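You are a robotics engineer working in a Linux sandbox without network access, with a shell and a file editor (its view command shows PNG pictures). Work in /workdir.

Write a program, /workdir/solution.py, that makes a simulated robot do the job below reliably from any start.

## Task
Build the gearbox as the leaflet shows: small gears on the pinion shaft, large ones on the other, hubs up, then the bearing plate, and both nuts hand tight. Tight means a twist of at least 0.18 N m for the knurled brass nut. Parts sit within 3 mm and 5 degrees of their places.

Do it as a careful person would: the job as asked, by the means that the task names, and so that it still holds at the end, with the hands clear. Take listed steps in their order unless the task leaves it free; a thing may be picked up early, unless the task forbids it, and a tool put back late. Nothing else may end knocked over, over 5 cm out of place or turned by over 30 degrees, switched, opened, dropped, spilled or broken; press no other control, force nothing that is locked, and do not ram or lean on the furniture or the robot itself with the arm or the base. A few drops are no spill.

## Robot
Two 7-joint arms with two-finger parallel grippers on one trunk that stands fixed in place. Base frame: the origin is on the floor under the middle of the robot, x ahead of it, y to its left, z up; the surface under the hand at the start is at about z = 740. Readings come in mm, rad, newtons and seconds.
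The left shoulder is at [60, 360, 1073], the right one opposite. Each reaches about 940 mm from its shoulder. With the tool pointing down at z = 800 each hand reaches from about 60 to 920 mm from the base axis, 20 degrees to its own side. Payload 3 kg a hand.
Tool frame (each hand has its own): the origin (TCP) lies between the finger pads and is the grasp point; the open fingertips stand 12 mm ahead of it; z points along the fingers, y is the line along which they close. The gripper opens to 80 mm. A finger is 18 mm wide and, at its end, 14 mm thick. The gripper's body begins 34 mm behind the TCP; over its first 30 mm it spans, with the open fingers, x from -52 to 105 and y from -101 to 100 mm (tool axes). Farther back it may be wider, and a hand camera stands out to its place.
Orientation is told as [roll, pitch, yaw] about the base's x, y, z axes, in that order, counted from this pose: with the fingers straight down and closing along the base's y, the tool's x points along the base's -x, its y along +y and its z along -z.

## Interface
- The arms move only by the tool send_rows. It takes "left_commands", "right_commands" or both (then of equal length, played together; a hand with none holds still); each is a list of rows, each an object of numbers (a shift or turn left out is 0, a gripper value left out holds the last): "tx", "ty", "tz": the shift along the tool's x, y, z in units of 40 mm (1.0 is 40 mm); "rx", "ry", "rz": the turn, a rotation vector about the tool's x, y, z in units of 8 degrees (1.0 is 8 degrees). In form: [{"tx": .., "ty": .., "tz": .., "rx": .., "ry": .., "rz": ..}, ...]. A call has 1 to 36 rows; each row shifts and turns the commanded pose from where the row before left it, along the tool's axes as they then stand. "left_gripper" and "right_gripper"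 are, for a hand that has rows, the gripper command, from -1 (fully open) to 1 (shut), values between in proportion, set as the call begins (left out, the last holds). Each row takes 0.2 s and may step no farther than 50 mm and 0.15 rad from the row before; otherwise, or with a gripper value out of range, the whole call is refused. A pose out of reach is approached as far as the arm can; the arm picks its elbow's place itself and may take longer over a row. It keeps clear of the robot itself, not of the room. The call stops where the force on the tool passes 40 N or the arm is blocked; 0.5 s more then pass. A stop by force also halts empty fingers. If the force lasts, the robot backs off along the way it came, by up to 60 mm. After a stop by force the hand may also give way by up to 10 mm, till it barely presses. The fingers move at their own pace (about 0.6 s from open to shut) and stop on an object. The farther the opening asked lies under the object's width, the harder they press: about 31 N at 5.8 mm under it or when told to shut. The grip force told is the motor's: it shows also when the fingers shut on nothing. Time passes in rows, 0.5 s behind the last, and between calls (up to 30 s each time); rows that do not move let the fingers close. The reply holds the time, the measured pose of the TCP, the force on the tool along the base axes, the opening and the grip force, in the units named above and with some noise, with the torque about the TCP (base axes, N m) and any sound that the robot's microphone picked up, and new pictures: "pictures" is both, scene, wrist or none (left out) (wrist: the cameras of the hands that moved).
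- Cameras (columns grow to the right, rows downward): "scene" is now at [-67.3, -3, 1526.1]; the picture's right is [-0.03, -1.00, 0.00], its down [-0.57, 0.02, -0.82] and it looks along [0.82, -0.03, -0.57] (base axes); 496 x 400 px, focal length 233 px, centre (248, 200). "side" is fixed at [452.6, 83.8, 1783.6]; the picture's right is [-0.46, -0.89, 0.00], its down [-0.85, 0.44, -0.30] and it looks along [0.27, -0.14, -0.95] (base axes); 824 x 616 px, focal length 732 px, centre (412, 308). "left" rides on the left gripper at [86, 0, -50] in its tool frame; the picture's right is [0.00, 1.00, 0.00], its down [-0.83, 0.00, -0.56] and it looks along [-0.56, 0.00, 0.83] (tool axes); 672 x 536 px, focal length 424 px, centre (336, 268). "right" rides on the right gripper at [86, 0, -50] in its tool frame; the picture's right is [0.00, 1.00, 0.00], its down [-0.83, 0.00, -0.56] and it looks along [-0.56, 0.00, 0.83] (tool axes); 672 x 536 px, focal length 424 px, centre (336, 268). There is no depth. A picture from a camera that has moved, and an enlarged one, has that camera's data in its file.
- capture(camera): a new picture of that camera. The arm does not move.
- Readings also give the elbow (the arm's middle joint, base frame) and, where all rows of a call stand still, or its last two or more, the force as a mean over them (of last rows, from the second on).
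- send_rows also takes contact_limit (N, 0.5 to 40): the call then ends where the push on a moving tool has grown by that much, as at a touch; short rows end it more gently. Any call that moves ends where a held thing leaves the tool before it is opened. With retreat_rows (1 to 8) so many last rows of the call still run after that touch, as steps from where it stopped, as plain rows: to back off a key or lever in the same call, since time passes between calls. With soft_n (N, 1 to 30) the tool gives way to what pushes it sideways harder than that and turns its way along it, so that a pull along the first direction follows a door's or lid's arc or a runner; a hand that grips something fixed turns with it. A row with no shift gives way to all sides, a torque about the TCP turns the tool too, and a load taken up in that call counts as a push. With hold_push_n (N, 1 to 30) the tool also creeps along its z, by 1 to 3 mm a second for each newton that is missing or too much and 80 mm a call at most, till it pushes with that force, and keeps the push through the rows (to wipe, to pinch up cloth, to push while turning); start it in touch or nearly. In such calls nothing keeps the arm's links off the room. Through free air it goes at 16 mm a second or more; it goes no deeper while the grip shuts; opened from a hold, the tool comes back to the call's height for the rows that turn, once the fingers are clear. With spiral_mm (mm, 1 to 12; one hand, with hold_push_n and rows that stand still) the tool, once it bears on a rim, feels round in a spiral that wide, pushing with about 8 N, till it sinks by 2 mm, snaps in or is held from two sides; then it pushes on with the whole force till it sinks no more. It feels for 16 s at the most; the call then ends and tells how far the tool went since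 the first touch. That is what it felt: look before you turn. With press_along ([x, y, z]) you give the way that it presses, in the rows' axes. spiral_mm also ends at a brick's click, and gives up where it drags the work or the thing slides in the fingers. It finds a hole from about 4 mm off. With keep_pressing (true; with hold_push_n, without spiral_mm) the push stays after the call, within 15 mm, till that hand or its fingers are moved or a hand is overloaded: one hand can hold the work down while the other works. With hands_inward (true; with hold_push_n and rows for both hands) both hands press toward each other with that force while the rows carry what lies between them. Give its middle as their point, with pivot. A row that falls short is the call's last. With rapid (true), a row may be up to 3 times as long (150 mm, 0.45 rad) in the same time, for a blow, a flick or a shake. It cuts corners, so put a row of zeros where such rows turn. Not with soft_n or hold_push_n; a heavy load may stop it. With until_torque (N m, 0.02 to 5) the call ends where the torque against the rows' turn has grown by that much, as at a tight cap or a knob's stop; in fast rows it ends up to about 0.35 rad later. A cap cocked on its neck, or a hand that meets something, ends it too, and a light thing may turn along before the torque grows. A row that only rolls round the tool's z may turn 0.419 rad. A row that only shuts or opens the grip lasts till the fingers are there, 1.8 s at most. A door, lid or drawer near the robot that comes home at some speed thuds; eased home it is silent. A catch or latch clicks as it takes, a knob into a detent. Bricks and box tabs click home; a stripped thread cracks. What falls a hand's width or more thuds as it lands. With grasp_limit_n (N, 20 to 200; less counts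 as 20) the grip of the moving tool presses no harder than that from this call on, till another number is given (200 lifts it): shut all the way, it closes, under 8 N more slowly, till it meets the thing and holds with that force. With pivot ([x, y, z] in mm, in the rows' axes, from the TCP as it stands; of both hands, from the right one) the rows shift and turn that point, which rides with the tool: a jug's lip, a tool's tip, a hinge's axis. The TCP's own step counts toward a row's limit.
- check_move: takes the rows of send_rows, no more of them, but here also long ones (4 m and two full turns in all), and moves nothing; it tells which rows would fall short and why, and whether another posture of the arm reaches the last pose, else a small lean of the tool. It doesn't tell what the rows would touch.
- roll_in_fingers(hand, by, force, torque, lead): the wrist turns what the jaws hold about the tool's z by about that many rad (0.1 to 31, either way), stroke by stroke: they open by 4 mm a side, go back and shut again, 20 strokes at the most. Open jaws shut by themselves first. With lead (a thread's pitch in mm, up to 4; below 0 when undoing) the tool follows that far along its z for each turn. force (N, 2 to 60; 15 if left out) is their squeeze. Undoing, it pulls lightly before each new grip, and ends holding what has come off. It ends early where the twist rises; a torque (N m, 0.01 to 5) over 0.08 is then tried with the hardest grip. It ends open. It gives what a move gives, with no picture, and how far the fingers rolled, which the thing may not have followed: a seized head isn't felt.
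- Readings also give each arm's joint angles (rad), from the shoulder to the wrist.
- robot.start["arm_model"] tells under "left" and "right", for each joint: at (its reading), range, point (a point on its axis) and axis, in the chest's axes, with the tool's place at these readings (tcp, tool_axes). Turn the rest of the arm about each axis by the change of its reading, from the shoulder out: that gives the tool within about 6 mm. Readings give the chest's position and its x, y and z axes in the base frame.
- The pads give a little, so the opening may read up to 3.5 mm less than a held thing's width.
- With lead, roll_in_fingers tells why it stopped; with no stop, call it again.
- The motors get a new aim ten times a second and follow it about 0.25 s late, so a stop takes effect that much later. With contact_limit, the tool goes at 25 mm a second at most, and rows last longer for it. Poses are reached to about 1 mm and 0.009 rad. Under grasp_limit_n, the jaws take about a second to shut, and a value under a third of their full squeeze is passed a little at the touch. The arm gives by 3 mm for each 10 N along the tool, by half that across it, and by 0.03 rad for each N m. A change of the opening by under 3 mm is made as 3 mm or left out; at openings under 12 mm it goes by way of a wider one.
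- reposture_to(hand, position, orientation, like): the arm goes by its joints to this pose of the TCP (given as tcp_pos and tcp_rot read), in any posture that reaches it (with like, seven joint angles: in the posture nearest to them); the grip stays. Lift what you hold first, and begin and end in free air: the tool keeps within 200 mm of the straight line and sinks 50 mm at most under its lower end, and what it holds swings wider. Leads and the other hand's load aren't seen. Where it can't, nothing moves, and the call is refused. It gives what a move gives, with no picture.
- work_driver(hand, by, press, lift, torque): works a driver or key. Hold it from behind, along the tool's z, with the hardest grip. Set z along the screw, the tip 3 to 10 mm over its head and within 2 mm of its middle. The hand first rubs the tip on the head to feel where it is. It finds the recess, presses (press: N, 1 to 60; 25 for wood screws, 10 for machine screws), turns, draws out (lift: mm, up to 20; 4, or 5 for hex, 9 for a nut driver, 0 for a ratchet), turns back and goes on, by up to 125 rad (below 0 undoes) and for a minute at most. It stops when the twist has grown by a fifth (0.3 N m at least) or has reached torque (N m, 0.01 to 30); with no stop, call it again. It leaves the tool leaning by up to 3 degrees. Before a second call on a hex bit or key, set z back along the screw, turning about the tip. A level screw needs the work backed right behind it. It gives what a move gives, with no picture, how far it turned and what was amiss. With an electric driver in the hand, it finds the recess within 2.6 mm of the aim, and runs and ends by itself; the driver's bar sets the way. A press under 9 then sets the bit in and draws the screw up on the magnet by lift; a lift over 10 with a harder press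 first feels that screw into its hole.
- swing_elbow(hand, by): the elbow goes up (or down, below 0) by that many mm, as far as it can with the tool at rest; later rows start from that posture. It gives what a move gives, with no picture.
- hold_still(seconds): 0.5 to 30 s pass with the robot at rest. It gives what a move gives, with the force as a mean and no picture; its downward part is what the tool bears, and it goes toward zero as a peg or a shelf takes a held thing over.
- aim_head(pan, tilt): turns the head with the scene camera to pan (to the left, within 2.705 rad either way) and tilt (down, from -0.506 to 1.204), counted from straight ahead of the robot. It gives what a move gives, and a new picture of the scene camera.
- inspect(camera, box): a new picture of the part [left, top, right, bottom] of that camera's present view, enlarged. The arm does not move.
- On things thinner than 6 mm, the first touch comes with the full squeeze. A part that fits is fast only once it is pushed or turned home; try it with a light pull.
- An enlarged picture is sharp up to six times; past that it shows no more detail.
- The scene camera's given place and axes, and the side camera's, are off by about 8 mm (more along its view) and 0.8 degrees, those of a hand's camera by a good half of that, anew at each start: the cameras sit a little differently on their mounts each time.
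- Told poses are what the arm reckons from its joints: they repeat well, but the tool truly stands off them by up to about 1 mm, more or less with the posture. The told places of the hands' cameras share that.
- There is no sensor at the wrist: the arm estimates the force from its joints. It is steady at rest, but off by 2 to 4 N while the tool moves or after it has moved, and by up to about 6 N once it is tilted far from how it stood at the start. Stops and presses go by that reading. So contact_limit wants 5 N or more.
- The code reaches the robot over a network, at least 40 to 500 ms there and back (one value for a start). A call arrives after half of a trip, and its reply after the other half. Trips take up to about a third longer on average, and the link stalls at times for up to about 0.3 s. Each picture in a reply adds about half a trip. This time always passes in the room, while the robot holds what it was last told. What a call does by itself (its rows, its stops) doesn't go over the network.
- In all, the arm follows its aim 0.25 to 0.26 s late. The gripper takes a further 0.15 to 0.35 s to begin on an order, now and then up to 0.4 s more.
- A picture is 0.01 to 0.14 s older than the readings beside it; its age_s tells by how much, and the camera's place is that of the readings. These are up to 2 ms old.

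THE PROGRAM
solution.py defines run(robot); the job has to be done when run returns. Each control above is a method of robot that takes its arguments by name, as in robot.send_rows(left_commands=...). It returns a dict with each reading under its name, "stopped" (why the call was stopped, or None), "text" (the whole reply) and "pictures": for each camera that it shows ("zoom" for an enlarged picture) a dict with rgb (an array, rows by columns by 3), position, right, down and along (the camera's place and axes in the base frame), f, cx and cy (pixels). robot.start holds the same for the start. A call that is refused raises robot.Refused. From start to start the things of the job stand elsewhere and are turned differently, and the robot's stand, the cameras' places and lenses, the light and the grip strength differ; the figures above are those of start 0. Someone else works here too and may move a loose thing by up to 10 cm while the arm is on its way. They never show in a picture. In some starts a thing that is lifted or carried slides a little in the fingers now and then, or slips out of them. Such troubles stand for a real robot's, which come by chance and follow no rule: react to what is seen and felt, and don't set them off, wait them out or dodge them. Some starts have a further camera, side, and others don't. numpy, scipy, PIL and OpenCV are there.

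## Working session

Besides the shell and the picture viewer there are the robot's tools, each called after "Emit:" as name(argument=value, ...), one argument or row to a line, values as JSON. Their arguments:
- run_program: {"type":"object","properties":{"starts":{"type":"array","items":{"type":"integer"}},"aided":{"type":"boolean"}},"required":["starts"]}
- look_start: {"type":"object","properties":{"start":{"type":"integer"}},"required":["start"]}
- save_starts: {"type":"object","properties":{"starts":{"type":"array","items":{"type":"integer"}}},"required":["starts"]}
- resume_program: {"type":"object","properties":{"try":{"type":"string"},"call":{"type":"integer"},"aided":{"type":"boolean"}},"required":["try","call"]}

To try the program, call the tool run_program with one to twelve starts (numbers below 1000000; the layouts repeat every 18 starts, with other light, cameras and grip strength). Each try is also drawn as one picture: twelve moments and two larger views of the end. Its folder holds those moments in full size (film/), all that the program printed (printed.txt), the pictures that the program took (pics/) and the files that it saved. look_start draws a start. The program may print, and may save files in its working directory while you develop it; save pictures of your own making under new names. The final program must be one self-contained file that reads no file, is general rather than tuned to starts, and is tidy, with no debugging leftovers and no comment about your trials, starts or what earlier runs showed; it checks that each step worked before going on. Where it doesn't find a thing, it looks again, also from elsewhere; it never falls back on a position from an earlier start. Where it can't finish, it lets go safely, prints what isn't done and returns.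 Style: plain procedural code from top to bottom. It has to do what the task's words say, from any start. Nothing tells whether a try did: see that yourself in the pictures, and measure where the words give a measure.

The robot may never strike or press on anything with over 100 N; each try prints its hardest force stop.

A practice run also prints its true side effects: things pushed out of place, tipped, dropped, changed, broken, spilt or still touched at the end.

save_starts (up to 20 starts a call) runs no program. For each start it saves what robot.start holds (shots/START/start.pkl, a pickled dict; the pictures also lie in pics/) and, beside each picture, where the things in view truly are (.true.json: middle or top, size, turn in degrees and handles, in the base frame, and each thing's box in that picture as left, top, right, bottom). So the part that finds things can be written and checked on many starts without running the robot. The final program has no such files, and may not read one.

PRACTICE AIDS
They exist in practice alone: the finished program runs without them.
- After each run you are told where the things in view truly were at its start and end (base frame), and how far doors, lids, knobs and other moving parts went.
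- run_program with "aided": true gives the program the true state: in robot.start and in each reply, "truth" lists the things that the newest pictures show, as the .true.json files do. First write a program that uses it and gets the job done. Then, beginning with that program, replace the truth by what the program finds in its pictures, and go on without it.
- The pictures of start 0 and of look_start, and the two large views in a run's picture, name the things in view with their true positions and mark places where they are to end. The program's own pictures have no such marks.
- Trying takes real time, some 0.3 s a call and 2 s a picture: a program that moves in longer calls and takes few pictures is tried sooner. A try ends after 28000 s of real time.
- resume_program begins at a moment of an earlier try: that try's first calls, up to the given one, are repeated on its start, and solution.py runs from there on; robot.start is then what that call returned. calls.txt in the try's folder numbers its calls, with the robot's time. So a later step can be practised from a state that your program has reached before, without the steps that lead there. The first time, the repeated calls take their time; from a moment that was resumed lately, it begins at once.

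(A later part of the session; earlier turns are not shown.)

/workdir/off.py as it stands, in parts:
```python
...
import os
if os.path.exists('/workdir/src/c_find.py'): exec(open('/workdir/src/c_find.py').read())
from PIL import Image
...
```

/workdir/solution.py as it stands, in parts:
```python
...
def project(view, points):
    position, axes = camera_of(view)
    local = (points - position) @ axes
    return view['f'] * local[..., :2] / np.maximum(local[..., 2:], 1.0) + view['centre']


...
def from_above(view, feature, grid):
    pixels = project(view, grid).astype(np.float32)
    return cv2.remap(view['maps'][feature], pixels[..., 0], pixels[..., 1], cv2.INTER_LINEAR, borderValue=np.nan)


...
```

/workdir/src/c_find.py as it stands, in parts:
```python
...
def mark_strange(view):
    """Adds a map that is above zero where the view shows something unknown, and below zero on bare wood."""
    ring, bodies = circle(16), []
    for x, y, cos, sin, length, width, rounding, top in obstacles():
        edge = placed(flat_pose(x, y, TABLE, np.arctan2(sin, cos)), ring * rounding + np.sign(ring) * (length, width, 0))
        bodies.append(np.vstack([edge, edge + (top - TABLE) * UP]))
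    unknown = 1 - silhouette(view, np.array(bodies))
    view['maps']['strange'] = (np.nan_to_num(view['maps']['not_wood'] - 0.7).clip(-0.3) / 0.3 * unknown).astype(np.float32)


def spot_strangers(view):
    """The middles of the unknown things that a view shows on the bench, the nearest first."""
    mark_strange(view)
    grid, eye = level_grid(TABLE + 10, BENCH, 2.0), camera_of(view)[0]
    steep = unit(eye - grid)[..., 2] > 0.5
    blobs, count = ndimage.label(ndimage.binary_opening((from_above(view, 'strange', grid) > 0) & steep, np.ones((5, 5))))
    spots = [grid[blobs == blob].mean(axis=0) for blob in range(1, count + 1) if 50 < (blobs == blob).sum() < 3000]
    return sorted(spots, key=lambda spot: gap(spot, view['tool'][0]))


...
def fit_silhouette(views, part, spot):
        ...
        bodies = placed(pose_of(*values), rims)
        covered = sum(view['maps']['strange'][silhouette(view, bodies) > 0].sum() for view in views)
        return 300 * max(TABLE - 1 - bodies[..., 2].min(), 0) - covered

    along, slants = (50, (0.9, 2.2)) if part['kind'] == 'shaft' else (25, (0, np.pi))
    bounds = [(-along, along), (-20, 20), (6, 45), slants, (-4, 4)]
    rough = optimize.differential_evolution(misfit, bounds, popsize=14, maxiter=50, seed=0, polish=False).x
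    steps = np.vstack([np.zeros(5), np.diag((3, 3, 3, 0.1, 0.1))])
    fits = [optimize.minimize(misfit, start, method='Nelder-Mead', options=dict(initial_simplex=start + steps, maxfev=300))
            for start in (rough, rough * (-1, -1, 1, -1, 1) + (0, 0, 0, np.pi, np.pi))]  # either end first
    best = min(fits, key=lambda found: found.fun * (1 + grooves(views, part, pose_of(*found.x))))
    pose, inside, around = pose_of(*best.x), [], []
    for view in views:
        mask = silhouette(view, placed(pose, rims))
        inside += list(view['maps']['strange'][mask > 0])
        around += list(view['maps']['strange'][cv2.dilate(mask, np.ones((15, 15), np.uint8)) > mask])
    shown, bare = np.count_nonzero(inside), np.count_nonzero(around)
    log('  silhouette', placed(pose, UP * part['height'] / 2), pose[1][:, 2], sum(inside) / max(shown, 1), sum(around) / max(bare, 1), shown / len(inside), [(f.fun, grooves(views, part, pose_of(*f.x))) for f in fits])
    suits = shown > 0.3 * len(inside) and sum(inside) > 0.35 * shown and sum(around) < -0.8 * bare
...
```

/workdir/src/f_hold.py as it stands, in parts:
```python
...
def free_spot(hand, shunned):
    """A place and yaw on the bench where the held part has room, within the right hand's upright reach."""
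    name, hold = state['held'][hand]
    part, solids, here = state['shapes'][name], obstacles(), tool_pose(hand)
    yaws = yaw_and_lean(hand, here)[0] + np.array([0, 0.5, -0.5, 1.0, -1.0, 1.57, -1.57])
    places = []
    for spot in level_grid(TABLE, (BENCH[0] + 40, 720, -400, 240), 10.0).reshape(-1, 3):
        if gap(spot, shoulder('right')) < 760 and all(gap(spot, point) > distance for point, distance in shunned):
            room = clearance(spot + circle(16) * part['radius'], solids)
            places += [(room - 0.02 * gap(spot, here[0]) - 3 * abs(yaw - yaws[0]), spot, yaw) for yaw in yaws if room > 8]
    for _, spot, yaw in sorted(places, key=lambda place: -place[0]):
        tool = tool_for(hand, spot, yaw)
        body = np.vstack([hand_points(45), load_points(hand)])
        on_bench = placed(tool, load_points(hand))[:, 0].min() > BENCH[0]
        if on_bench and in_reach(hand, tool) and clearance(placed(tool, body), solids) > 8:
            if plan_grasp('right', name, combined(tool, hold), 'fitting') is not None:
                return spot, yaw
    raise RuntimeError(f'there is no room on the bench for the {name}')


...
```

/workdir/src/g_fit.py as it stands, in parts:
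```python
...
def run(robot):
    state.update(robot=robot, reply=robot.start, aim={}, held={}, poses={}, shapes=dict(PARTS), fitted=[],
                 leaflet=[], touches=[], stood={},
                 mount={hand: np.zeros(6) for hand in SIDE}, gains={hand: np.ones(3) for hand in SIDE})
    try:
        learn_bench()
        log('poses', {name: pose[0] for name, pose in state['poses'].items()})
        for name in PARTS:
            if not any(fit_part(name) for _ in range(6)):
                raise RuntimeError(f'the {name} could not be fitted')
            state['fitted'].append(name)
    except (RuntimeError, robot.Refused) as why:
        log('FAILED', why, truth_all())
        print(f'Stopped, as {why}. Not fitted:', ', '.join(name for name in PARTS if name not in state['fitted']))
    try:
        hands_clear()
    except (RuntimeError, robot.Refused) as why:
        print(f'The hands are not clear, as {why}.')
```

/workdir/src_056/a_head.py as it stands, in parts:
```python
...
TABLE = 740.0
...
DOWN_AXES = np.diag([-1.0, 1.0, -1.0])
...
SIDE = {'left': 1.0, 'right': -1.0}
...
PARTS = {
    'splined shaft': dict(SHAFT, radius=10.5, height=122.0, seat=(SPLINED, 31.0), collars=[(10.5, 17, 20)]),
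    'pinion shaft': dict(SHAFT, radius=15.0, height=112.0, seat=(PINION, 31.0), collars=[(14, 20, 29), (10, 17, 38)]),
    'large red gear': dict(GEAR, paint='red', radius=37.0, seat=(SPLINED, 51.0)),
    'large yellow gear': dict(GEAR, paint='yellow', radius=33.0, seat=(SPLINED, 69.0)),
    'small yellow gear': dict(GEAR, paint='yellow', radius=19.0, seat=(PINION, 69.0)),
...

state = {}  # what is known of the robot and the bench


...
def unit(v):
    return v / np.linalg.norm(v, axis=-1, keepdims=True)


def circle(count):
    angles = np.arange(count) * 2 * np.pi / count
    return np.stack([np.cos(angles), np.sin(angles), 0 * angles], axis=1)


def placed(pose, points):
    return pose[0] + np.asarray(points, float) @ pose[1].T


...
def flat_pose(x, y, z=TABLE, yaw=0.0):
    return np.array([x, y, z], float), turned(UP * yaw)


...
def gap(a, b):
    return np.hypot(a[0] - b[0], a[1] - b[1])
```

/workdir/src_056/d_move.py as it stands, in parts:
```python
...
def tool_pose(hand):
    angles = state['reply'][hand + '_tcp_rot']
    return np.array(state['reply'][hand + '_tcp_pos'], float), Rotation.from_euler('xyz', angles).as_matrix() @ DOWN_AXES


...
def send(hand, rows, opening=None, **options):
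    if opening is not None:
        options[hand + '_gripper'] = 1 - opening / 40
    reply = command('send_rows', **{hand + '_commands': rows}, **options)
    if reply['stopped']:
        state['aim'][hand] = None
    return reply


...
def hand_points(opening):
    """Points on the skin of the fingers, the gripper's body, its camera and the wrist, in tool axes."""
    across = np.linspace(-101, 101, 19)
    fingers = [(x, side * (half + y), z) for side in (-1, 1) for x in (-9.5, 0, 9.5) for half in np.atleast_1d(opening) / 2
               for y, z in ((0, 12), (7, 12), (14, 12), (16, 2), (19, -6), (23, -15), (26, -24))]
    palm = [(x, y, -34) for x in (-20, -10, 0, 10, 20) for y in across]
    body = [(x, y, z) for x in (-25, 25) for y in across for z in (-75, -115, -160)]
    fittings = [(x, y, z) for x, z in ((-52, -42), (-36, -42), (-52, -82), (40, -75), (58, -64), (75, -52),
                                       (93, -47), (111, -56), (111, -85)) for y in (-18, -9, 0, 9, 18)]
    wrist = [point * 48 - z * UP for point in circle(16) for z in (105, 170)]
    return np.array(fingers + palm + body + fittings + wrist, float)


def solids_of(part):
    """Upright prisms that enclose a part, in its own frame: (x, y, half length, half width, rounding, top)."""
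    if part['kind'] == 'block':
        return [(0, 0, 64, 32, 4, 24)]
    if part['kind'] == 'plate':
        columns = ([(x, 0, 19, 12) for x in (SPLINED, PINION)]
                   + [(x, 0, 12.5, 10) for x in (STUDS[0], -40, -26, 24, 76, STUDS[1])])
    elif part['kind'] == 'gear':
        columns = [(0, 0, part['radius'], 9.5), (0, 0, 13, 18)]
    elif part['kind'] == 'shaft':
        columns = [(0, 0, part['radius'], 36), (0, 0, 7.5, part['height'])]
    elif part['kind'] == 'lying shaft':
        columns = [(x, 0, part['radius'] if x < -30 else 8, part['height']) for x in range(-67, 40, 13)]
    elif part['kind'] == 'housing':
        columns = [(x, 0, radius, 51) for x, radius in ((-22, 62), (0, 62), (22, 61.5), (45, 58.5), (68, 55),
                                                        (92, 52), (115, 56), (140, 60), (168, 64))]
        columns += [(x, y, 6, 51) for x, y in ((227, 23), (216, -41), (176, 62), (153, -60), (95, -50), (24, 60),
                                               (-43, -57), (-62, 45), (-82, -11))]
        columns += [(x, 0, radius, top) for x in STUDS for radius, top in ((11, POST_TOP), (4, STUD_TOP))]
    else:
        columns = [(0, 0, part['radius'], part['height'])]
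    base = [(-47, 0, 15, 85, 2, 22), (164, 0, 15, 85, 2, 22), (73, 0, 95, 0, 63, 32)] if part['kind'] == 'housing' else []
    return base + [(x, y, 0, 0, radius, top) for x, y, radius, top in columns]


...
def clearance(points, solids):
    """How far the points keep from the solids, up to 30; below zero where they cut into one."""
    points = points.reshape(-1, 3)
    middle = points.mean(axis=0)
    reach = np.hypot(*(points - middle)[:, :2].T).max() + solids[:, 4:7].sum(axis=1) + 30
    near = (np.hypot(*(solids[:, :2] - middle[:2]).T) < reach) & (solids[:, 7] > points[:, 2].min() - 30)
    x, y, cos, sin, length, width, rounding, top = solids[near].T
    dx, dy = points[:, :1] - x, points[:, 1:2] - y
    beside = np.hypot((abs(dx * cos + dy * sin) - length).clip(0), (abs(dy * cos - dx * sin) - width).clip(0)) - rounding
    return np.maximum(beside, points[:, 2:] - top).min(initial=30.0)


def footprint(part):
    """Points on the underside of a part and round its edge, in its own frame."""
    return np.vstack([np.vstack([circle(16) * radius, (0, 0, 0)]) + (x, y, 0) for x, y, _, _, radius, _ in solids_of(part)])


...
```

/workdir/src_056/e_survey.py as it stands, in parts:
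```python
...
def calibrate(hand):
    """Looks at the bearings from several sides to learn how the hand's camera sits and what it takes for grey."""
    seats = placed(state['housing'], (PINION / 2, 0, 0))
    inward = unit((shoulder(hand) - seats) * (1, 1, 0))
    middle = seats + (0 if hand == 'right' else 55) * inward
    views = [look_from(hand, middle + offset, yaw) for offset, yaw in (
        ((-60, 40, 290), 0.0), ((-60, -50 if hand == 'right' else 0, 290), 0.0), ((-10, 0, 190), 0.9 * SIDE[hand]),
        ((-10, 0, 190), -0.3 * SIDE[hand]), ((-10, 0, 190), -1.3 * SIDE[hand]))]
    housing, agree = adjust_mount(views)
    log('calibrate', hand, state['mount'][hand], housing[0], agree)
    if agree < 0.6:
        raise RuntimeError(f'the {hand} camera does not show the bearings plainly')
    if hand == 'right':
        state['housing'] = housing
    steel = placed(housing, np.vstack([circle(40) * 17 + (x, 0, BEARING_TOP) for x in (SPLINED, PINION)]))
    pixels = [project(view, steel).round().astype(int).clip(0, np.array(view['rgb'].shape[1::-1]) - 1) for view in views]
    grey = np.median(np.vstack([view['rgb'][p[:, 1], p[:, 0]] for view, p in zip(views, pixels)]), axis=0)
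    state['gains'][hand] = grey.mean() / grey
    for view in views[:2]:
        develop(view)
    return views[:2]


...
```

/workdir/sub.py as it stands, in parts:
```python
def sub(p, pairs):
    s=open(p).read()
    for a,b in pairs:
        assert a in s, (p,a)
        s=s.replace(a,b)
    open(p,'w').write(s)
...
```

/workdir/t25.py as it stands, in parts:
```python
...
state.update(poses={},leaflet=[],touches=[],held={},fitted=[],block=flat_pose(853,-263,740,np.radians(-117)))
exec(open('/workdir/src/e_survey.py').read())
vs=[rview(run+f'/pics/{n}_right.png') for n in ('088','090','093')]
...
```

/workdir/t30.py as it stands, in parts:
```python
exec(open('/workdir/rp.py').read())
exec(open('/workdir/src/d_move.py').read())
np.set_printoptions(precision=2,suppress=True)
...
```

```bash
cd /workdir && python - <<'E'
from sub import *
sub('src/c_find.py',[
("""        edge = placed(flat_pose(x, y, TABLE, np.arctan2(sin, cos)), ring * rounding + np.sign(ring) * (length, width, 0))
""","""        frame = flat_pose(x, y, TABLE, np.arctan2(sin, cos))
        edge = placed(frame, ring * rounding + np.sign(ring) * (length, width, 0))
"""),
("""    view['maps']['strange'] = (np.nan_to_num(view['maps']['not_wood'] - 0.7).clip(-0.3) / 0.3 * unknown).astype(np.float32)
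""","""    unlike_wood = np.nan_to_num(view['maps']['not_wood'] - 0.7).clip(-0.3) / 0.3
    view['maps']['strange'] = (unlike_wood * unknown).astype(np.float32)
"""),
("""    steep = unit(eye - grid)[..., 2] > 0.5
    blobs, count = ndimage.label(ndimage.binary_opening((from_above(view, 'strange', grid) > 0) & steep, np.ones((5, 5))))
""","""    strange = (from_above(view, 'strange', grid) > 0) & (unit(eye - grid)[..., 2] > 0.5)
    blobs, count = ndimage.label(ndimage.binary_opening(strange, np.ones((5, 5))))
"""),
("""    fits = [optimize.minimize(misfit, start, method='Nelder-Mead', options=dict(initial_simplex=start + steps, maxfev=300))
            for start in (rough, rough * (-1, -1, 1, -1, 1) + (0, 0, 0, np.pi, np.pi))]  # either end first
""","""    either_end_first = rough, rough * (-1, -1, 1, -1, 1) + (0, 0, 0, np.pi, np.pi)
    fits = [optimize.minimize(misfit, start, method='Nelder-Mead',
                              options=dict(initial_simplex=start + steps, maxfev=300)) for start in either_end_first]
"""),
])
sub('src/d_move.py',[
("""    angles = state['reply'][hand + '_tcp_rot']
    return np.array(state['reply'][hand + '_tcp_pos'], float), Rotation.from_euler('xyz', angles).as_matrix() @ DOWN_AXES
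""","""    position, angles = state['reply'][hand + '_tcp_pos'], state['reply'][hand + '_tcp_rot']
    return np.array(position, float), Rotation.from_euler('xyz', angles).as_matrix() @ DOWN_AXES
"""),
("""    fingers = [(x, side * (half + y), z) for side in (-1, 1) for x in (-9.5, 0, 9.5) for half in np.atleast_1d(opening) / 2
               for y, z in""","""    fingers = [(x, side * (half + y), z)
               for side in (-1, 1) for x in (-9.5, 0, 9.5) for half in np.atleast_1d(opening) / 2
               for y, z in"""),
("""    if part['kind'] == 'block':
        return [(0, 0, 64, 32, 4, 24)]
    if part['kind'] == 'plate':
""","""    slabs, columns = [], []
    if part['kind'] == 'block':
        slabs = [(0, 0, 64, 32, 4, 24)]
    elif part['kind'] == 'plate':
"""),
("""    elif part['kind'] == 'housing':
        columns = [""","""    elif part['kind'] == 'housing':
        slabs = [(-47, 0, 15, 85, 2, 22), (164, 0, 15, 85, 2, 22), (73, 0, 95, 0, 63, 32)]
        columns = ["""),
("""    base = [(-47, 0, 15, 85, 2, 22), (164, 0, 15, 85, 2, 22), (73, 0, 95, 0, 63, 32)] if part['kind'] == 'housing' else []
    return base + [""","""    return slabs + ["""),
("""    beside = np.hypot((abs(dx * cos + dy * sin) - length).clip(0), (abs(dy * cos - dx * sin) - width).clip(0)) - rounding
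""","""    along, across = abs(dx * cos + dy * sin) - length, abs(dy * cos - dx * sin) - width
    beside = np.hypot(along.clip(0), across.clip(0)) - rounding
"""),
("""    return np.vstack([np.vstack([circle(16) * radius, (0, 0, 0)]) + (x, y, 0) for x, y, _, _, radius, _ in solids_of(part)])
""","""    disc = np.vstack([circle(16), (0, 0, 0)])
    return np.vstack([disc * radius + (x, y, 0) for x, y, _, _, radius, _ in solids_of(part)])
"""),
])
sub('src/e_survey.py',[
("""    pixels = [project(view, steel).round().astype(int).clip(0, np.array(view['rgb'].shape[1::-1]) - 1) for view in views]
""","""    corner = np.array(views[0]['rgb'].shape[1::-1]) - 1
    pixels = [project(view, steel).round().astype(int).clip(0, corner) for view in views]
"""),
])
sub('src/f_hold.py',[
("""            places += [(room - 0.02 * gap(spot, here[0]) - 3 * abs(yaw - yaws[0]), spot, yaw) for yaw in yaws if room > 8]
""","""            merit = room - 0.02 * gap(spot, here[0])
            places += [(merit - 3 * abs(yaw - yaws[0]), spot, yaw) for yaw in yaws if room > 8]
"""),
])
sub('src/a_head.py',[
("""state = {}  # what is known of the robot and the bench
""","""state = {}  # what is known of the robot and the bench; run() tells what it holds
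""")])
sub('src/g_fit.py',[
("""    state.update(robot=robot, reply=robot.start, aim={}, held={}, poses={}, shapes=dict(PARTS), fitted=[],
                 leaflet=[], touches=[], stood={},
                 mount={hand: np.zeros(6) for hand in SIDE}, gains={hand: np.ones(3) for hand in SIDE})
""","""    state.clear()
    state.update(
        robot=robot,
        reply=robot.start,  # the newest readings
        aim={},  # each hand's commanded pose
        held={},  # what a hand holds: the part's name and its pose in the tool
        poses={},  # where each part was last seen or put
        shapes=dict(PARTS),  # each part's shape as it now lies
        stood={},  # where each shaft was found standing
        fitted=[],
        leaflet=[],  # points round the leaflet
        touches=[],  # points where the fingers met something unforeseen
        mount={hand: np.zeros(6) for hand in SIDE},  # by how much each hand's camera is off its told pose
        gains={hand: np.ones(3) for hand in SIDE})  # each camera's white balance
""")])
E
sed -i 's/state = {}  # what is known of the robot and the bench; run() tells what it holds/state = {}  # what is known of the robot and the bench/' src/a_head.py
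python clean.py; cp solution.py cand_061.py; rm -rf src_061; cp -r src src_061
```

```text
1584 lines; longest 120
```

Emit:
run_program(
  starts=[122,123,124,125,126,127,128,129,130,131,132,133],
)

```text
start 122: the program ran to its end; ended at 946 s after 327 calls; force stops 0; side effects: none; picture: runs/061_start122/film.png
truly, at the start (base frame, mm): pinion shaft middle [859.0, -258.0, 804.0], turned -110.0 degrees; splined shaft middle [836.0, -324.0, 809.0], turned -110.0 degrees; large red marked gear middle [607.0, -285.0, 749.0], turned -60.0 degrees; large yellow marked gear middle [718.0, 251.0, 749.0], turned -129.0 degrees; small yellow marked gear middle [587.0, -387.0, 749.0], turned 87.0 degrees; large green marked gear middle [729.0, -203.0, 749.0], turned -159.0 degrees; small green marked gear middle [613.0, 157.0, 749.0], turned 147.0 degrees; large blue marked gear middle [715.0, -390.0, 749.0], turned -145.0 degrees; small blue marked gear middle [605.0, 265.0, 749.0], turned 164.0 degrees; bearing plate middle [616.0, -59.0, 746.0], turned -56.0 degrees; knurled brass nut middle [631.0, 78.0, 747.0], turned 25.0 degrees; knurled brass nut middle [699.0, 144.0, 747.0], turned -35.0 degrees
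truly, at the end (base frame, mm): pinion shaft middle [760.0, -46.0, 827.0], turned -111.0 degrees; splined shaft middle [760.0, -94.0, 832.0], turned -107.0 degrees; large red marked gear middle [760.0, -94.0, 800.0], turned -20.0 degrees; large yellow marked gear middle [760.0, -94.0, 818.0], turned -84.0 degrees; large green marked gear middle [760.0, -94.0, 836.0], turned -168.0 degrees; small green marked gear middle [760.0, -46.0, 836.0], turned -151.0 degrees; large blue marked gear middle [760.0, -94.0, 854.0], turned -108.0 degrees; small blue marked gear middle [760.0, -46.0, 854.0], turned -157.0 degrees; bearing plate middle [760.0, -75.0, 870.0], turned -90.0 degrees; knurled brass nut middle [760.0, -2.0, 881.0], turned 77.0 degrees; knurled brass nut middle [760.0, -148.0, 881.0], turned 6.0 degrees

start 123: the program ran to its end; ended at 1100 s after 390 calls; force stops 0; side effects: none; picture: runs/061_start123/film.png
truly, at the start (base frame, mm): pinion shaft middle [877.0, -315.0, 804.0], turned -84.0 degrees; splined shaft middle [885.0, -384.0, 809.0], turned -84.0 degrees; large red marked gear middle [622.0, -233.0, 749.0], turned -51.0 degrees; large yellow marked gear middle [746.0, 201.0, 749.0], turned -83.0 degrees; small yellow marked gear middle [660.0, -364.0, 749.0], turned 65.0 degrees; large green marked gear middle [754.0, -245.0, 749.0], turned -170.0 degrees; small green marked gear middle [635.0, 204.0, 749.0], turned 150.0 degrees; large blue marked gear middle [753.0, -378.0, 749.0], turned -138.0 degrees; small blue marked gear middle [682.0, 319.0, 749.0], turned -173.0 degrees; bearing plate middle [629.0, -70.0, 746.0], turned -114.0 degrees; knurled brass nut middle [559.0, 71.0, 747.0], turned 4.0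 degrees; knurled brass nut middle [839.0, 212.0, 747.0], turned 1.0 degrees
truly, at the end (base frame, mm): pinion shaft middle [760.0, -46.0, 827.0], turned -80.0 degrees; splined shaft middle [760.0, -94.0, 832.0], turned -82.0 degrees; large red marked gear middle [760.0, -94.0, 800.0], turned -12.0 degrees; large yellow marked gear middle [760.0, -94.0, 818.0], turned -22.0 degrees; small yellow marked gear middle [760.0, -46.0, 818.0], turned 125.0 degrees; large green marked gear middle [760.0, -94.0, 836.0], turned -124.0 degrees; small green marked gear middle [760.0, -46.0, 836.0], turned -159.0 degrees; large blue marked gear middle [760.0, -94.0, 854.0], turned -92.0 degrees; small blue marked gear middle [760.0, -46.0, 854.0], turned -130.0 degrees; bearing plate middle [760.0, -75.0, 870.0], turned -90.0 degrees; knurled brass nut middle [760.0, -148.0, 881.0], turned 23.0 degrees; knurled brass nut middle [760.0, -2.0, 881.0], turned 47.0 degrees

start 124: the program ran to its end; ended at 965 s after 352 calls; force stops 0; side effects: none; picture: runs/061_start124/film.png
truly, at the start (base frame, mm): pinion shaft middle [884.0, -173.0, 804.0], turned -87.0 degrees; splined shaft middle [888.0, -242.0, 809.0], turned -87.0 degrees; large red marked gear middle [595.0, -260.0, 749.0], turned -74.0 degrees; large yellow marked gear middle [719.0, 183.0, 749.0], turned -77.0 degrees; small yellow marked gear middle [639.0, -381.0, 749.0], turned 122.0 degrees; large green marked gear middle [727.0, -205.0, 749.0], turned -169.0 degrees; small green marked gear middle [634.0, 207.0, 749.0], turned 140.0 degrees; large blue marked gear middle [728.0, -340.0, 749.0], turned -153.0 degrees; small blue marked gear middle [721.0, 337.0, 749.0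], turned 130.0 degrees; bearing plate middle [636.0, -53.0, 746.0], turned -121.0 degrees; knurled brass nut middle [615.0, 83.0, 747.0], turned -5.0 degrees; knurled brass nut middle [780.0, 267.0, 747.0], turned 0.0 degrees
truly, at the end (base frame, mm): pinion shaft middle [760.0, -46.0, 827.0], turned -100.0 degrees; splined shaft middle [760.0, -94.0, 832.0], turned -89.0 degrees; large red marked gear middle [760.0, -94.0, 800.0], turned -26.0 degrees; large yellow marked gear middle [760.0, -94.0, 818.0], turned -34.0 degrees; small yellow marked gear middle [760.0, -46.0, 818.0], turned 164.0 degrees; large green marked gear middle [760.0, -94.0, 836.0], turned -174.0 degrees; small green marked gear middle [760.0, -46.0, 836.0], turned 178.0 degrees; large blue marked gear middle [760.0, -94.0, 854.0], turned -112.0 degrees; small blue marked gear middle [760.0, -46.0, 854.0], turned 174.0 degrees; bearing plate middle [760.0, -75.0, 870.0], turned -90.0 degrees; knurled brass nut middle [760.0, -148.0, 881.0], turned 21.0 degrees; knurled brass nut middle [760.0, -2.0, 881.0], turned 50.0 degrees

start 125: the program ran to its end; ended at 924 s after 341 calls; force stops 0; side effects: none; picture: runs/061_start125/film.png
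truly, at the start (base frame, mm): pinion shaft middle [848.0, -305.0, 804.0], turned -68.0 degrees; splined shaft middle [874.0, -370.0, 809.0], turned -68.0 degrees; large red marked gear middle [606.0, -283.0, 749.0], turned -66.0 degrees; large yellow marked gear middle [708.0, 169.0, 749.0], turned -109.0 degrees; small yellow marked gear middle [587.0, -373.0, 749.0], turned 90.0 degrees; large green marked gear middle [720.0, -243.0, 749.0], turned -142.0 degrees; small green marked gear middle [609.0, 223.0, 749.0], turned 137.0 degrees; large blue marked gear middle [739.0, -341.0, 749.0], turned -160.0 degrees; small blue marked gear middle [724.0, 274.0, 749.0], turned 171.0 degrees; bearing plate middle [616.0, -66.0, 746.0], turned -82.0 degrees; knurled brass nut middle [661.0, 81.0, 747.0], turned -18.0 degrees; knurled brass nut middle [844.0, 211.0, 747.0], turned -33.0 degrees
truly, at the end (base frame, mm): pinion shaft middle [760.0, -46.0, 827.0], turned -62.0 degrees; splined shaft middle [760.0, -94.0, 832.0], turned -69.0 degrees; large red marked gear middle [760.0, -94.0, 800.0], turned -29.0 degrees; large yellow marked gear middle [760.0, -94.0, 818.0], turned -53.0 degrees; small yellow marked gear middle [760.0, -46.0, 818.0], turned 139.0 degrees; large green marked gear middle [760.0, -94.0, 836.0], turned -95.0 degrees; small green marked gear middle [760.0, -46.0, 836.0], turned 178.0 degrees; large blue marked gear middle [760.0, -94.0, 854.0], turned -117.0 degrees; small blue marked gear middle [760.0, -46.0, 854.0], turned -130.0 degrees; bearing plate middle [760.0, -75.0, 870.0], turned -89.0 degrees; knurled brass nut middle [760.0, -148.0, 881.0], turned 64.0 degrees; knurled brass nut middle [760.0, -2.0, 881.0], turned 19.0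 degrees

start 126: the program ran to its end; ended at 906 s after 337 calls; force stops 0; side effects: none; picture: runs/061_start126/film.png
truly, at the start (base frame, mm): pinion shaft middle [855.0, -272.0, 804.0], turned -106.0 degrees; splined shaft middle [836.0, -339.0, 809.0], turned -106.0 degrees; large red marked gear middle [610.0, -265.0, 749.0], turned -63.0 degrees; large yellow marked gear middle [729.0, 220.0, 749.0], turned -114.0 degrees; small yellow marked gear middle [588.0, -374.0, 749.0], turned 106.0 degrees; large green marked gear middle [729.0, -214.0, 749.0], turned -147.0 degrees; small green marked gear middle [599.0, 206.0, 749.0], turned 134.0 degrees; large blue marked gear middle [717.0, -313.0, 749.0], turned -157.0 degrees; small blue marked gear middle [602.0, 299.0, 749.0], turned 171.0 degrees; bearing plate middle [629.0, -44.0, 746.0], turned -85.0 degrees; knurled brass nut middle [606.0, 116.0, 747.0], turned -13.0 degrees; knurled brass nut middle [895.0, 175.0, 747.0], turned -5.0 degrees
truly, at the end (base frame, mm): pinion shaft middle [760.0, -46.0, 827.0], turned -105.0 degrees; splined shaft middle [760.0, -94.0, 832.0], turned -106.0 degrees; large red marked gear middle [760.0, -94.0, 800.0], turned -23.0 degrees; large yellow marked gear middle [760.0, -94.0, 818.0], turned -68.0 degrees; small yellow marked gear middle [760.0, -46.0, 818.0], turned 165.0 degrees; large green marked gear middle [760.0, -94.0, 836.0], turned -120.0 degrees; small green marked gear middle [760.0, -46.0, 836.0], turned 176.0 degrees; large blue marked gear middle [760.0, -94.0, 854.0], turned -112.0 degrees; small blue marked gear middle [760.0, -46.0, 854.0], turned -154.0 degrees; bearing plate middle [760.0, -75.0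, 870.0], turned -90.0 degrees; knurled brass nut middle [760.0, -148.0, 881.0], turned 14.0 degrees; knurled brass nut middle [760.0, -2.0, 881.0], turned 51.0 degrees

start 127: the program ran to its end; ended at 984 s after 347 calls; force stops 0; side effects: none; picture: runs/061_start127/film.png
truly, at the start (base frame, mm): pinion shaft middle [887.0, -235.0, 804.0], turned -87.0 degrees; splined shaft middle [890.0, -305.0, 809.0], turned -87.0 degrees; large red marked gear middle [609.0, -213.0, 749.0], turned -58.0 degrees; large yellow marked gear middle [698.0, 169.0, 749.0], turned -106.0 degrees; small yellow marked gear middle [629.0, -318.0, 749.0], turned 63.0 degrees; large green marked gear middle [780.0, -245.0, 749.0], turned -171.0 degrees; small green marked gear middle [581.0, 186.0, 749.0], turned 140.0 degrees; large blue marked gear middle [786.0, -346.0, 749.0], turned -142.0 degrees; small blue marked gear middle [714.0, 327.0, 749.0], turned 152.0 degrees; bearing plate middle [644.0, -37.0, 746.0], turned -98.0 degrees; knurled brass nut middle [580.0, -33.0, 747.0], turned 10.0 degrees; knurled brass nut middle [773.0, 150.0, 747.0], turned 13.0 degrees
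truly, at the end (base frame, mm): pinion shaft middle [760.0, -46.0, 827.0], turned -86.0 degrees; splined shaft middle [760.0, -94.0, 832.0], turned -82.0 degrees; large red marked gear middle [760.0, -94.0, 800.0], turned -19.0 degrees; large yellow marked gear middle [760.0, -94.0, 818.0], turned -52.0 degrees; small yellow marked gear middle [760.0, -46.0, 818.0], turned 119.0 degrees; large green marked gear middle [760.0, -94.0, 836.0], turned -141.0 degrees; small green marked gear middle [760.0, -46.0, 836.0], turned -170.0 degrees; large blue marked gear middle [760.0, -94.0, 854.0], turned -94.0 degrees; small blue marked gear middle [760.0, -46.0, 854.0], turned -158.0 degrees; bearing plate middle [760.0, -75.0, 870.0], turned -90.0 degrees; knurled brass nut middle [760.0, -148.0, 881.0], turned 27.0 degrees; knurled brass nut middle [760.0, -2.0, 881.0], turned 51.0 degrees

start 128: the program ran to its end; ended at 1205 s after 514 calls; force stops 0; side effects: none; picture: runs/061_start128/film.png
truly, at the start (base frame, mm): pinion shaft middle [844.0, -264.0, 804.0], turned -73.0 degrees; splined shaft middle [864.0, -330.0, 809.0], turned -73.0 degrees; large red marked gear middle [605.0, -259.0, 749.0], turned -48.0 degrees; large yellow marked gear middle [711.0, 165.0, 749.0], turned -76.0 degrees; small yellow marked gear middle [577.0, -361.0, 749.0], turned 85.0 degrees; large green marked gear middle [719.0, -245.0, 749.0], turned -136.0 degrees; small green marked gear middle [610.0, 206.0, 749.0], turned 101.0 degrees; large blue marked gear middle [725.0, -373.0, 749.0], turned 167.0 degrees; small blue marked gear middle [750.0, 320.0, 749.0], turned 140.0 degrees; bearing plate middle [625.0, -40.0, 746.0], turned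 -94.0 degrees; knurled brass nut middle [663.0, 96.0, 747.0], turned 0.0 degrees; knurled brass nut middle [757.0, 246.0, 747.0], turned -9.0 degrees; shaft block middle [854.0, -297.0, 752.0], turned -73.0 degrees
truly, at the end (base frame, mm): pinion shaft middle [760.0, -46.0, 827.0], turned -69.0 degrees; splined shaft middle [760.0, -94.0, 832.0], turned -77.0 degrees; large red marked gear middle [760.0, -94.0, 800.0], turned -6.0 degrees; large yellow marked gear middle [760.0, -94.0, 818.0], turned -33.0 degrees; small yellow marked gear middle [760.0, -46.0, 818.0], turned 122.0 degrees; large green marked gear middle [760.0, -94.0, 836.0], turned -95.0 degrees; small green marked gear middle [760.0, -46.0, 836.0], turned 161.0 degrees; large blue marked gear middle [760.0, -94.0, 854.0], turned -150.0 degrees; small blue marked gear middle [760.0, -46.0, 854.0], turned -173.0 degrees; bearing plate middle [760.0, -75.0, 870.0], turned -89.0 degrees; knurled brass nut middle [665.0, 97.0, 753.0], turned -18.0 degrees; knurled brass nut middle [757.0, 246.0, 747.0], turned -9.0 degrees
Stopped, as the first nut could not be taken. Not fitted: first nut, second nut

start 129: the program ran to its end; ended at 920 s after 310 calls; force stops 0; side effects: none; picture: runs/061_start129/film.png
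truly, at the start (base frame, mm): pinion shaft middle [848.0, -287.0, 804.0], turned -105.0 degrees; splined shaft middle [830.0, -354.0, 809.0], turned -105.0 degrees; large red marked gear middle [617.0, -287.0, 749.0], turned -60.0 degrees; large yellow marked gear middle [728.0, 180.0, 749.0], turned -128.0 degrees; small yellow marked gear middle [622.0, -428.0, 749.0], turned 104.0 degrees; large green marked gear middle [728.0, -263.0, 749.0], turned -121.0 degrees; small green marked gear middle [594.0, 200.0, 749.0], turned 121.0 degrees; large blue marked gear middle [698.0, -392.0, 749.0], turned 177.0 degrees; small blue marked gear middle [624.0, 312.0, 749.0], turned 120.0 degrees; bearing plate middle [589.0, -43.0, 746.0], turned -80.0 degrees; knurled brass nut middle [625.0, 102.0, 747.0], turned -19.0 degrees; knurled brass nut middle [706.0, 267.0, 747.0], turned 18.0 degrees; shaft block middle [839.0, -320.0, 752.0], turned -105.0 degrees
truly, at the end (base frame, mm): pinion shaft middle [760.0, -46.0, 827.0], turned -104.0 degrees; splined shaft middle [760.0, -94.0, 832.0], turned -102.0 degrees; large red marked gear middle [760.0, -94.0, 800.0], turned -24.0 degrees; large yellow marked gear middle [760.0, -94.0, 818.0], turned -84.0 degrees; small yellow marked gear middle [760.0, -46.0, 818.0], turned 151.0 degrees; large green marked gear middle [760.0, -94.0, 836.0], turned -78.0 degrees; small green marked gear middle [760.0, -46.0, 836.0], turned 174.0 degrees; large blue marked gear middle [760.0, -94.0, 854.0], turned -140.0 degrees; small blue marked gear middle [760.0, -46.0, 854.0], turned 157.0 degrees; bearing plate middle [760.0, -75.0, 870.0], turned -90.0 degrees; knurled brass nut middle [760.0, -148.0, 881.0], turned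 22.0 degrees; knurled brass nut middle [760.0, -2.0, 881.0], turned 37.0 degrees; shaft block middle [839.0, -320.0, 752.0], turned -105.0 degrees

start 130: the program ran to its end; ended at 1009 s after 323 calls; force stops 0; side effects: none; picture: runs/061_start130/film.png
truly, at the start (base frame, mm): pinion shaft middle [869.0, -232.0, 804.0], turned -117.0 degrees; splined shaft middle [837.0, -294.0, 809.0], turned -117.0 degrees; large red marked gear middle [604.0, -246.0, 749.0], turned -57.0 degrees; large yellow marked gear middle [716.0, 205.0, 749.0], turned -122.0 degrees; small yellow marked gear middle [723.0, -315.0, 749.0], turned 101.0 degrees; large green marked gear middle [732.0, -218.0, 749.0], turned -138.0 degrees; small green marked gear middle [574.0, 162.0, 749.0], turned 131.0 degrees; large blue marked gear middle [788.0, -403.0, 749.0], turned 175.0 degrees; small blue marked gear middle [574.0, 254.0, 749.0], turned 152.0 degrees; bearing plate middle [630.0, -28.0, 746.0], turned -104.0 degrees; knurled brass nut middle [680.0, 125.0, 747.0], turned 6.0 degrees; knurled brass nut middle [792.0, 191.0, 747.0], turned -1.0 degrees
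truly, at the end (base frame, mm): pinion shaft middle [760.0, -46.0, 827.0], turned -122.0 degrees; splined shaft middle [760.0, -94.0, 832.0], turned -120.0 degrees; large red marked gear middle [760.0, -94.0, 800.0], turned -15.0 degrees; large yellow marked gear middle [760.0, -94.0, 818.0], turned -58.0 degrees; small yellow marked gear middle [760.0, -46.0, 818.0], turned 148.0 degrees; large green marked gear middle [760.0, -94.0, 836.0], turned -113.0 degrees; small green marked gear middle [760.0, -46.0, 836.0], turned -174.0 degrees; large blue marked gear middle [760.0, -94.0, 854.0], turned -138.0 degrees; small blue marked gear middle [760.0, -45.0, 854.0], turned -158.0 degrees; bearing plate middle [760.0, -75.0, 870.0], turned -90.0 degrees; knurled brass nut middle [760.0, -148.0, 881.0], turned -62.0 degrees; knurled brass nut middle [760.0, -2.0, 881.0], turned 39.0 degrees

start 131: the program ran to its end; ended at 923 s after 332 calls; force stops 0; side effects: none; picture: runs/061_start131/film.png
truly, at the start (base frame, mm): pinion shaft middle [866.0, -289.0, 804.0], turned -95.0 degrees; splined shaft middle [860.0, -359.0, 809.0], turned -95.0 degrees; large red marked gear middle [617.0, -220.0, 749.0], turned -68.0 degrees; large yellow marked gear middle [709.0, 176.0, 749.0], turned -86.0 degrees; small yellow marked gear middle [658.0, -422.0, 749.0], turned 111.0 degrees; large green marked gear middle [728.0, -232.0, 749.0], turned -144.0 degrees; small green marked gear middle [621.0, 168.0, 749.0], turned 122.0 degrees; large blue marked gear middle [739.0, -384.0, 749.0], turned 164.0 degrees; small blue marked gear middle [572.0, 252.0, 749.0], turned 155.0 degrees; bearing plate middle [588.0, -26.0, 746.0], turned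 -92.0 degrees; knurled brass nut middle [652.0, 51.0, 747.0], turned 15.0 degrees; knurled brass nut middle [731.0, 281.0, 747.0], turned 0.0 degrees
truly, at the end (base frame, mm): pinion shaft middle [760.0, -46.0, 827.0], turned -86.0 degrees; splined shaft middle [760.0, -94.0, 832.0], turned -96.0 degrees; large red marked gear middle [760.0, -94.0, 800.0], turned -30.0 degrees; large yellow marked gear middle [760.0, -94.0, 818.0], turned -41.0 degrees; small yellow marked gear middle [760.0, -46.0, 818.0], turned 160.0 degrees; large green marked gear middle [760.0, -94.0, 836.0], turned -98.0 degrees; small green marked gear middle [760.0, -46.0, 836.0], turned -178.0 degrees; large blue marked gear middle [760.0, -94.0, 854.0], turned -153.0 degrees; small blue marked gear middle [760.0, -46.0, 854.0], turned -158.0 degrees; bearing plate middle [760.0, -75.0, 870.0], turned -90.0 degrees; knurled brass nut middle [760.0, -148.0, 881.0], turned -99.0 degrees; knurled brass nut middle [760.0, -2.0, 881.0], turned 27.0 degrees

start 132: the program ran to its end; ended at 974 s after 341 calls; force stops 0; side effects: none; picture: runs/061_start132/film.png
truly, at the start (base frame, mm): pinion shaft middle [848.0, -262.0, 804.0], turned -88.0 degrees; splined shaft middle [851.0, -332.0, 809.0], turned -88.0 degrees; large red marked gear middle [610.0, -239.0, 749.0], turned -86.0 degrees; large yellow marked gear middle [740.0, 202.0, 749.0], turned -95.0 degrees; small yellow marked gear middle [710.0, -437.0, 749.0], turned 88.0 degrees; large green marked gear middle [715.0, -208.0, 749.0], turned -137.0 degrees; small green marked gear middle [653.0, 92.0, 749.0], turned 99.0 degrees; large blue marked gear middle [729.0, -348.0, 749.0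], turned -137.0 degrees; small blue marked gear middle [592.0, 286.0, 749.0], turned 168.0 degrees; bearing plate middle [581.0, -60.0, 746.0], turned -74.0 degrees; knurled brass nut middle [672.0, 162.0, 747.0], turned 16.0 degrees; knurled brass nut middle [842.0, 118.0, 747.0], turned 8.0 degrees
truly, at the end (base frame, mm): pinion shaft middle [760.0, -46.0, 827.0], turned -89.0 degrees; splined shaft middle [760.0, -94.0, 832.0], turned -89.0 degrees; large red marked gear middle [760.0, -94.0, 800.0], turned -38.0 degrees; large yellow marked gear middle [760.0, -94.0, 818.0], turned -51.0 degrees; small yellow marked gear middle [760.0, -46.0, 818.0], turned 135.0 degrees; large green marked gear middle [760.0, -94.0, 836.0], turned -95.0 degrees; small green marked gear middle [760.0, -46.0, 836.0], turned 177.0 degrees; large blue marked gear middle [760.0, -94.0, 854.0], turned -89.0 degrees; small blue marked gear middle [760.0, -46.0, 854.0], turned -150.0 degrees; bearing plate middle [760.0, -75.0, 870.0], turned -90.0 degrees; knurled brass nut middle [760.0, -148.0, 881.0], turned 53.0 degrees; knurled brass nut middle [760.0, -2.0, 881.0], turned 43.0 degrees

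start 133: the program ran to its end; ended at 973 s after 364 calls; force stops 0; side effects: none; picture: runs/061_start133/film.png
truly, at the start (base frame, mm): pinion shaft middle [844.0, -318.0, 804.0], turned -78.0 degrees; splined shaft middle [859.0, -386.0, 809.0], turned -78.0 degrees; large red marked gear middle [621.0, -278.0, 749.0], turned -81.0 degrees; large yellow marked gear middle [700.0, 175.0, 749.0], turned -91.0 degrees; small yellow marked gear middle [611.0, -364.0, 749.0], turned 130.0 degrees; large green marked gear middle [738.0, -245.0, 749.0], turned -118.0 degrees; small green marked gear middle [609.0, 217.0, 749.0], turned 101.0 degrees; large blue marked gear middle [736.0, -395.0, 749.0], turned -142.0 degrees; small blue marked gear middle [724.0, 280.0, 749.0], turned 141.0 degrees; bearing plate middle [615.0, -134.0, 746.0], turned -59.0 degrees; knurled brass nut middle [640.0, 29.0, 747.0], turned 19.0 degrees; knurled brass nut middle [794.0, 275.0, 747.0], turned -27.0 degrees; shaft block middle [851.0, -352.0, 752.0], turned -78.0 degrees
truly, at the end (base frame, mm): pinion shaft middle [760.0, -46.0, 827.0], turned -80.0 degrees; splined shaft middle [760.0, -94.0, 832.0], turned -78.0 degrees; large red marked gear middle [760.0, -94.0, 800.0], turned -22.0 degrees; large yellow marked gear middle [760.0, -94.0, 818.0], turned -33.0 degrees; small yellow marked gear middle [760.0, -46.0, 818.0], turned 165.0 degrees; large green marked gear middle [760.0, -94.0, 836.0], turned -68.0 degrees; small green marked gear middle [760.0, -46.0, 836.0], turned 158.0 degrees; large blue marked gear middle [760.0, -94.0, 854.0], turned -97.0 degrees; small blue marked gear middle [760.0, -46.0, 854.0], turned -157.0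 degrees; bearing plate middle [760.0, -75.0, 870.0], turned -90.0 degrees; knurled brass nut middle [760.0, -148.0, 881.0], turned 76.0 degrees; knurled brass nut middle [760.0, -2.0, 881.0], turned 25.0 degrees
```

View /workdir/runs/061_start128/film.png

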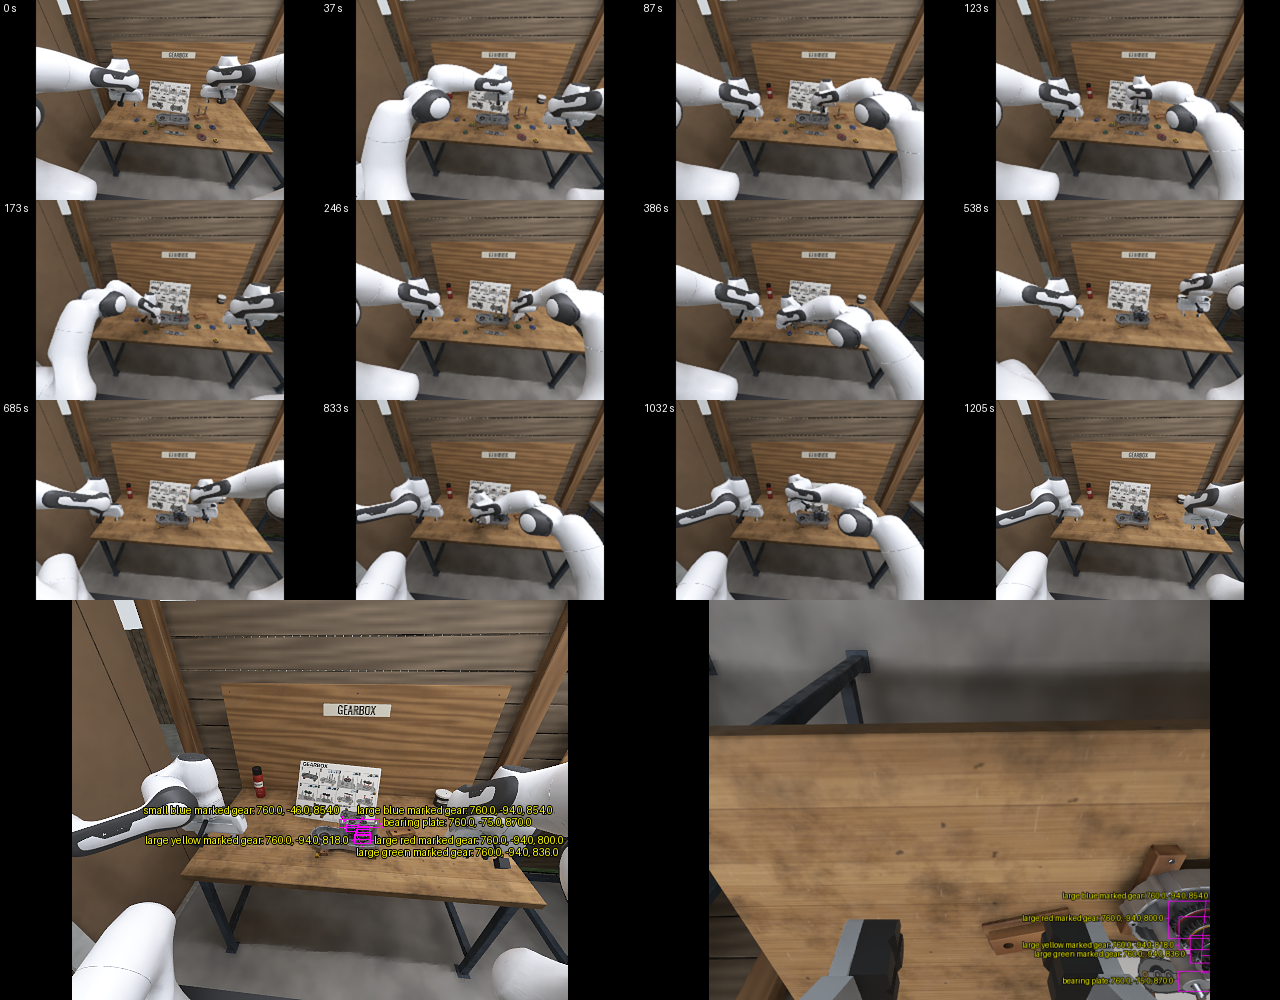

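```bash
cd /workdir && ls runs/061_start128/ runs/061_start128/film; ls runs/061_start128/pics | grep png | tail -90 | tr '\n' ' '; sed -n '250,330p' runs/061_start128/calls.txt | tr '\n' ';' | sed 's/send_rows//g'; cat runs/061_start128/printed.txt
```

```text
runs/061_start128/:
calls.txt
film
film.png
pics
printed.txt
solution.py

runs/061_start128/film:
00_0s.png
01_37s.png
02_87s.png
03_123s.png
04_173s.png
05_246s.png
06_386s.png
07_538s.png
08_685s.png
09_833s.png
10_1032s.png
11_1205s.png
354_left.png 356_left.png 358_left.png 366_right.png 368_right.png 370_right.png 372_right.png 374_right.png 376_right.png 378_right.png 380_right.png 383_right.png 387_left.png 390_left.png 392_left.png 394_left.png 396_left.png 398_left.png 400_left.png 402_left.png 405_left.png 407_left.png 409_left.png 412_right.png 414_right.png 416_right.png 418_right.png 420_right.png 422_right.png 424_right.png 437_left.png 439_left.png 441_left.png 444_left.png 446_left.png 448_left.png 450_left.png 452_left.png 454_left.png 456_left.png 458_left.png 460_left.png 462_left.png 465_right.png 467_right.png 470_right.png 472_right.png 474_right.png 476_right.png 478_right.png 480_right.png 483_right.png 486_left.png 488_left.png 490_left.png 494_right.png 496_right.png 498_right.png 500_right.png 502_right.png 504_right.png 506_right.png 508_right.png 510_right.png 513_right.png 516_left.png 518_left.png 521_left.png 524_right.png 526_right.png 528_right.png 530_right.png 532_right.png 534_right.png 536_right.png 538_right.png 540_right.png 543_right.png 547_left.png 549_left.png 551_left.png 554_right.png 556_right.png 558_right.png 560_right.png 562_right.png 564_right.png 566_right.png 568_right.png 570_right.png 250 449.4 s ;251 450.5 s ;252 453.3 s ;253 454.4 s ;254 455.4 s ;255 458.9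 s ;256 459.8 s ;257 465.3 s ;258 466.2 s ;259 469.4 s ;260 471.3 s ;261 472.5 s ;262 473.8 s ;263 474.7 s ;264 476.8 s ;265 477.6 s ;266 479.2 s ;267 480.1 s ;268 485.7 s ;269 491.0 s ;270 491.8 s ;271 495.0 s ;272 495.9 s ;273 499.2 s ;274 500.1 s ;275 509.0 s ;276 513.0 s ;277 516.0 s ;278 518.0 s ;279 519.1 s ;280 520.9 s ;281 521.8 s ;282 525.4 s ;283 526.3 s ;284 530.3 s ;285 531.3 s ;286 534.0 s ;287 534.9 s ;288 538.4 s ;289 539.2 s ;290 541.1 s ;291 542.0 s ;292 545.1 s ;293 546.0 s ;294 549.3 s ;295 550.1 s ;296 553.6 s ;297 554.4 s ;298 584.5 s ;299 587.6 s ;300 589.4 s ;301 590.6 s ;302 612.2 s ;303 613.1 s ;304 617.2 s ;305 623.0 s ;306 623.9 s ;307 627.1 s ;308 627.9 s ;309 631.3 s ;310 632.1 s ;311 641.3 s ;312 645.2 s ;313 648.4 s ;314 650.4 s ;315 651.4 s ;316 653.5 s ;317 654.3 s ;318 658.4 s ;319 659.2 s ;320 662.9 s ;321 663.8 s ;322 667.2 s ;323 668.8 s ;324 672.4 s ;325 673.2 s ;326 675.5 s ;327 676.4 s ;328 679.5 s ;329 680.3 s ;330 683.9 s ;Stopped, as the first nut could not be taken. Not fitted: first nut, second nut
```

```bash
cd /workdir && cat mont.py; ls runs/061_start128/pics | grep png | awk -F_ '$1>=275 && $1<=345' | tr '\n' ' '
```

```text
import sys
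from PIL import Image
def mont(files,out,cols=3,rot=180,sc=1.0):
    ims=[Image.open(f).convert('RGB').rotate(rot) for f in files]
    ims=[i.resize((int(i.width*sc),int(i.height*sc)),Image.LANCZOS) for i in ims]
    w=max(i.width for i in ims);h=max(i.height for i in ims)
    W=Image.new('RGB',(w*cols,h*((len(ims)+cols-1)//cols)))
    for k,i in enumerate(ims): W.paste(i,((k%cols)*w,(k//cols)*h))
    W.save(out)
if __name__=='__main__':
    mont(sys.argv[4:],'/workdir/pics/a.png',int(sys.argv[1]),int(sys.argv[2]),float(sys.argv[3]))
276_right.png 278_right.png 284_right.png 286_right.png 290_right.png 292_right.png 299_right.png 301_right.png 306_right.png 308_right.png 311_right.png 314_left.png 316_left.png 318_left.png 326_right.png 328_right.png 330_right.png 332_right.png 335_right.png 337_right.png 339_right.png 341_right.png 343_right.png 
```

```bash
cd /workdir/runs/061_start128/pics && python /workdir/mont.py 4 180 0.5 284_right.png 286_right.png 290_right.png 292_right.png 299_right.png 301_right.png 306_right.png 308_right.png 311_right.png 314_left.png 316_left.png 318_left.png
```

```text
(no output)
```

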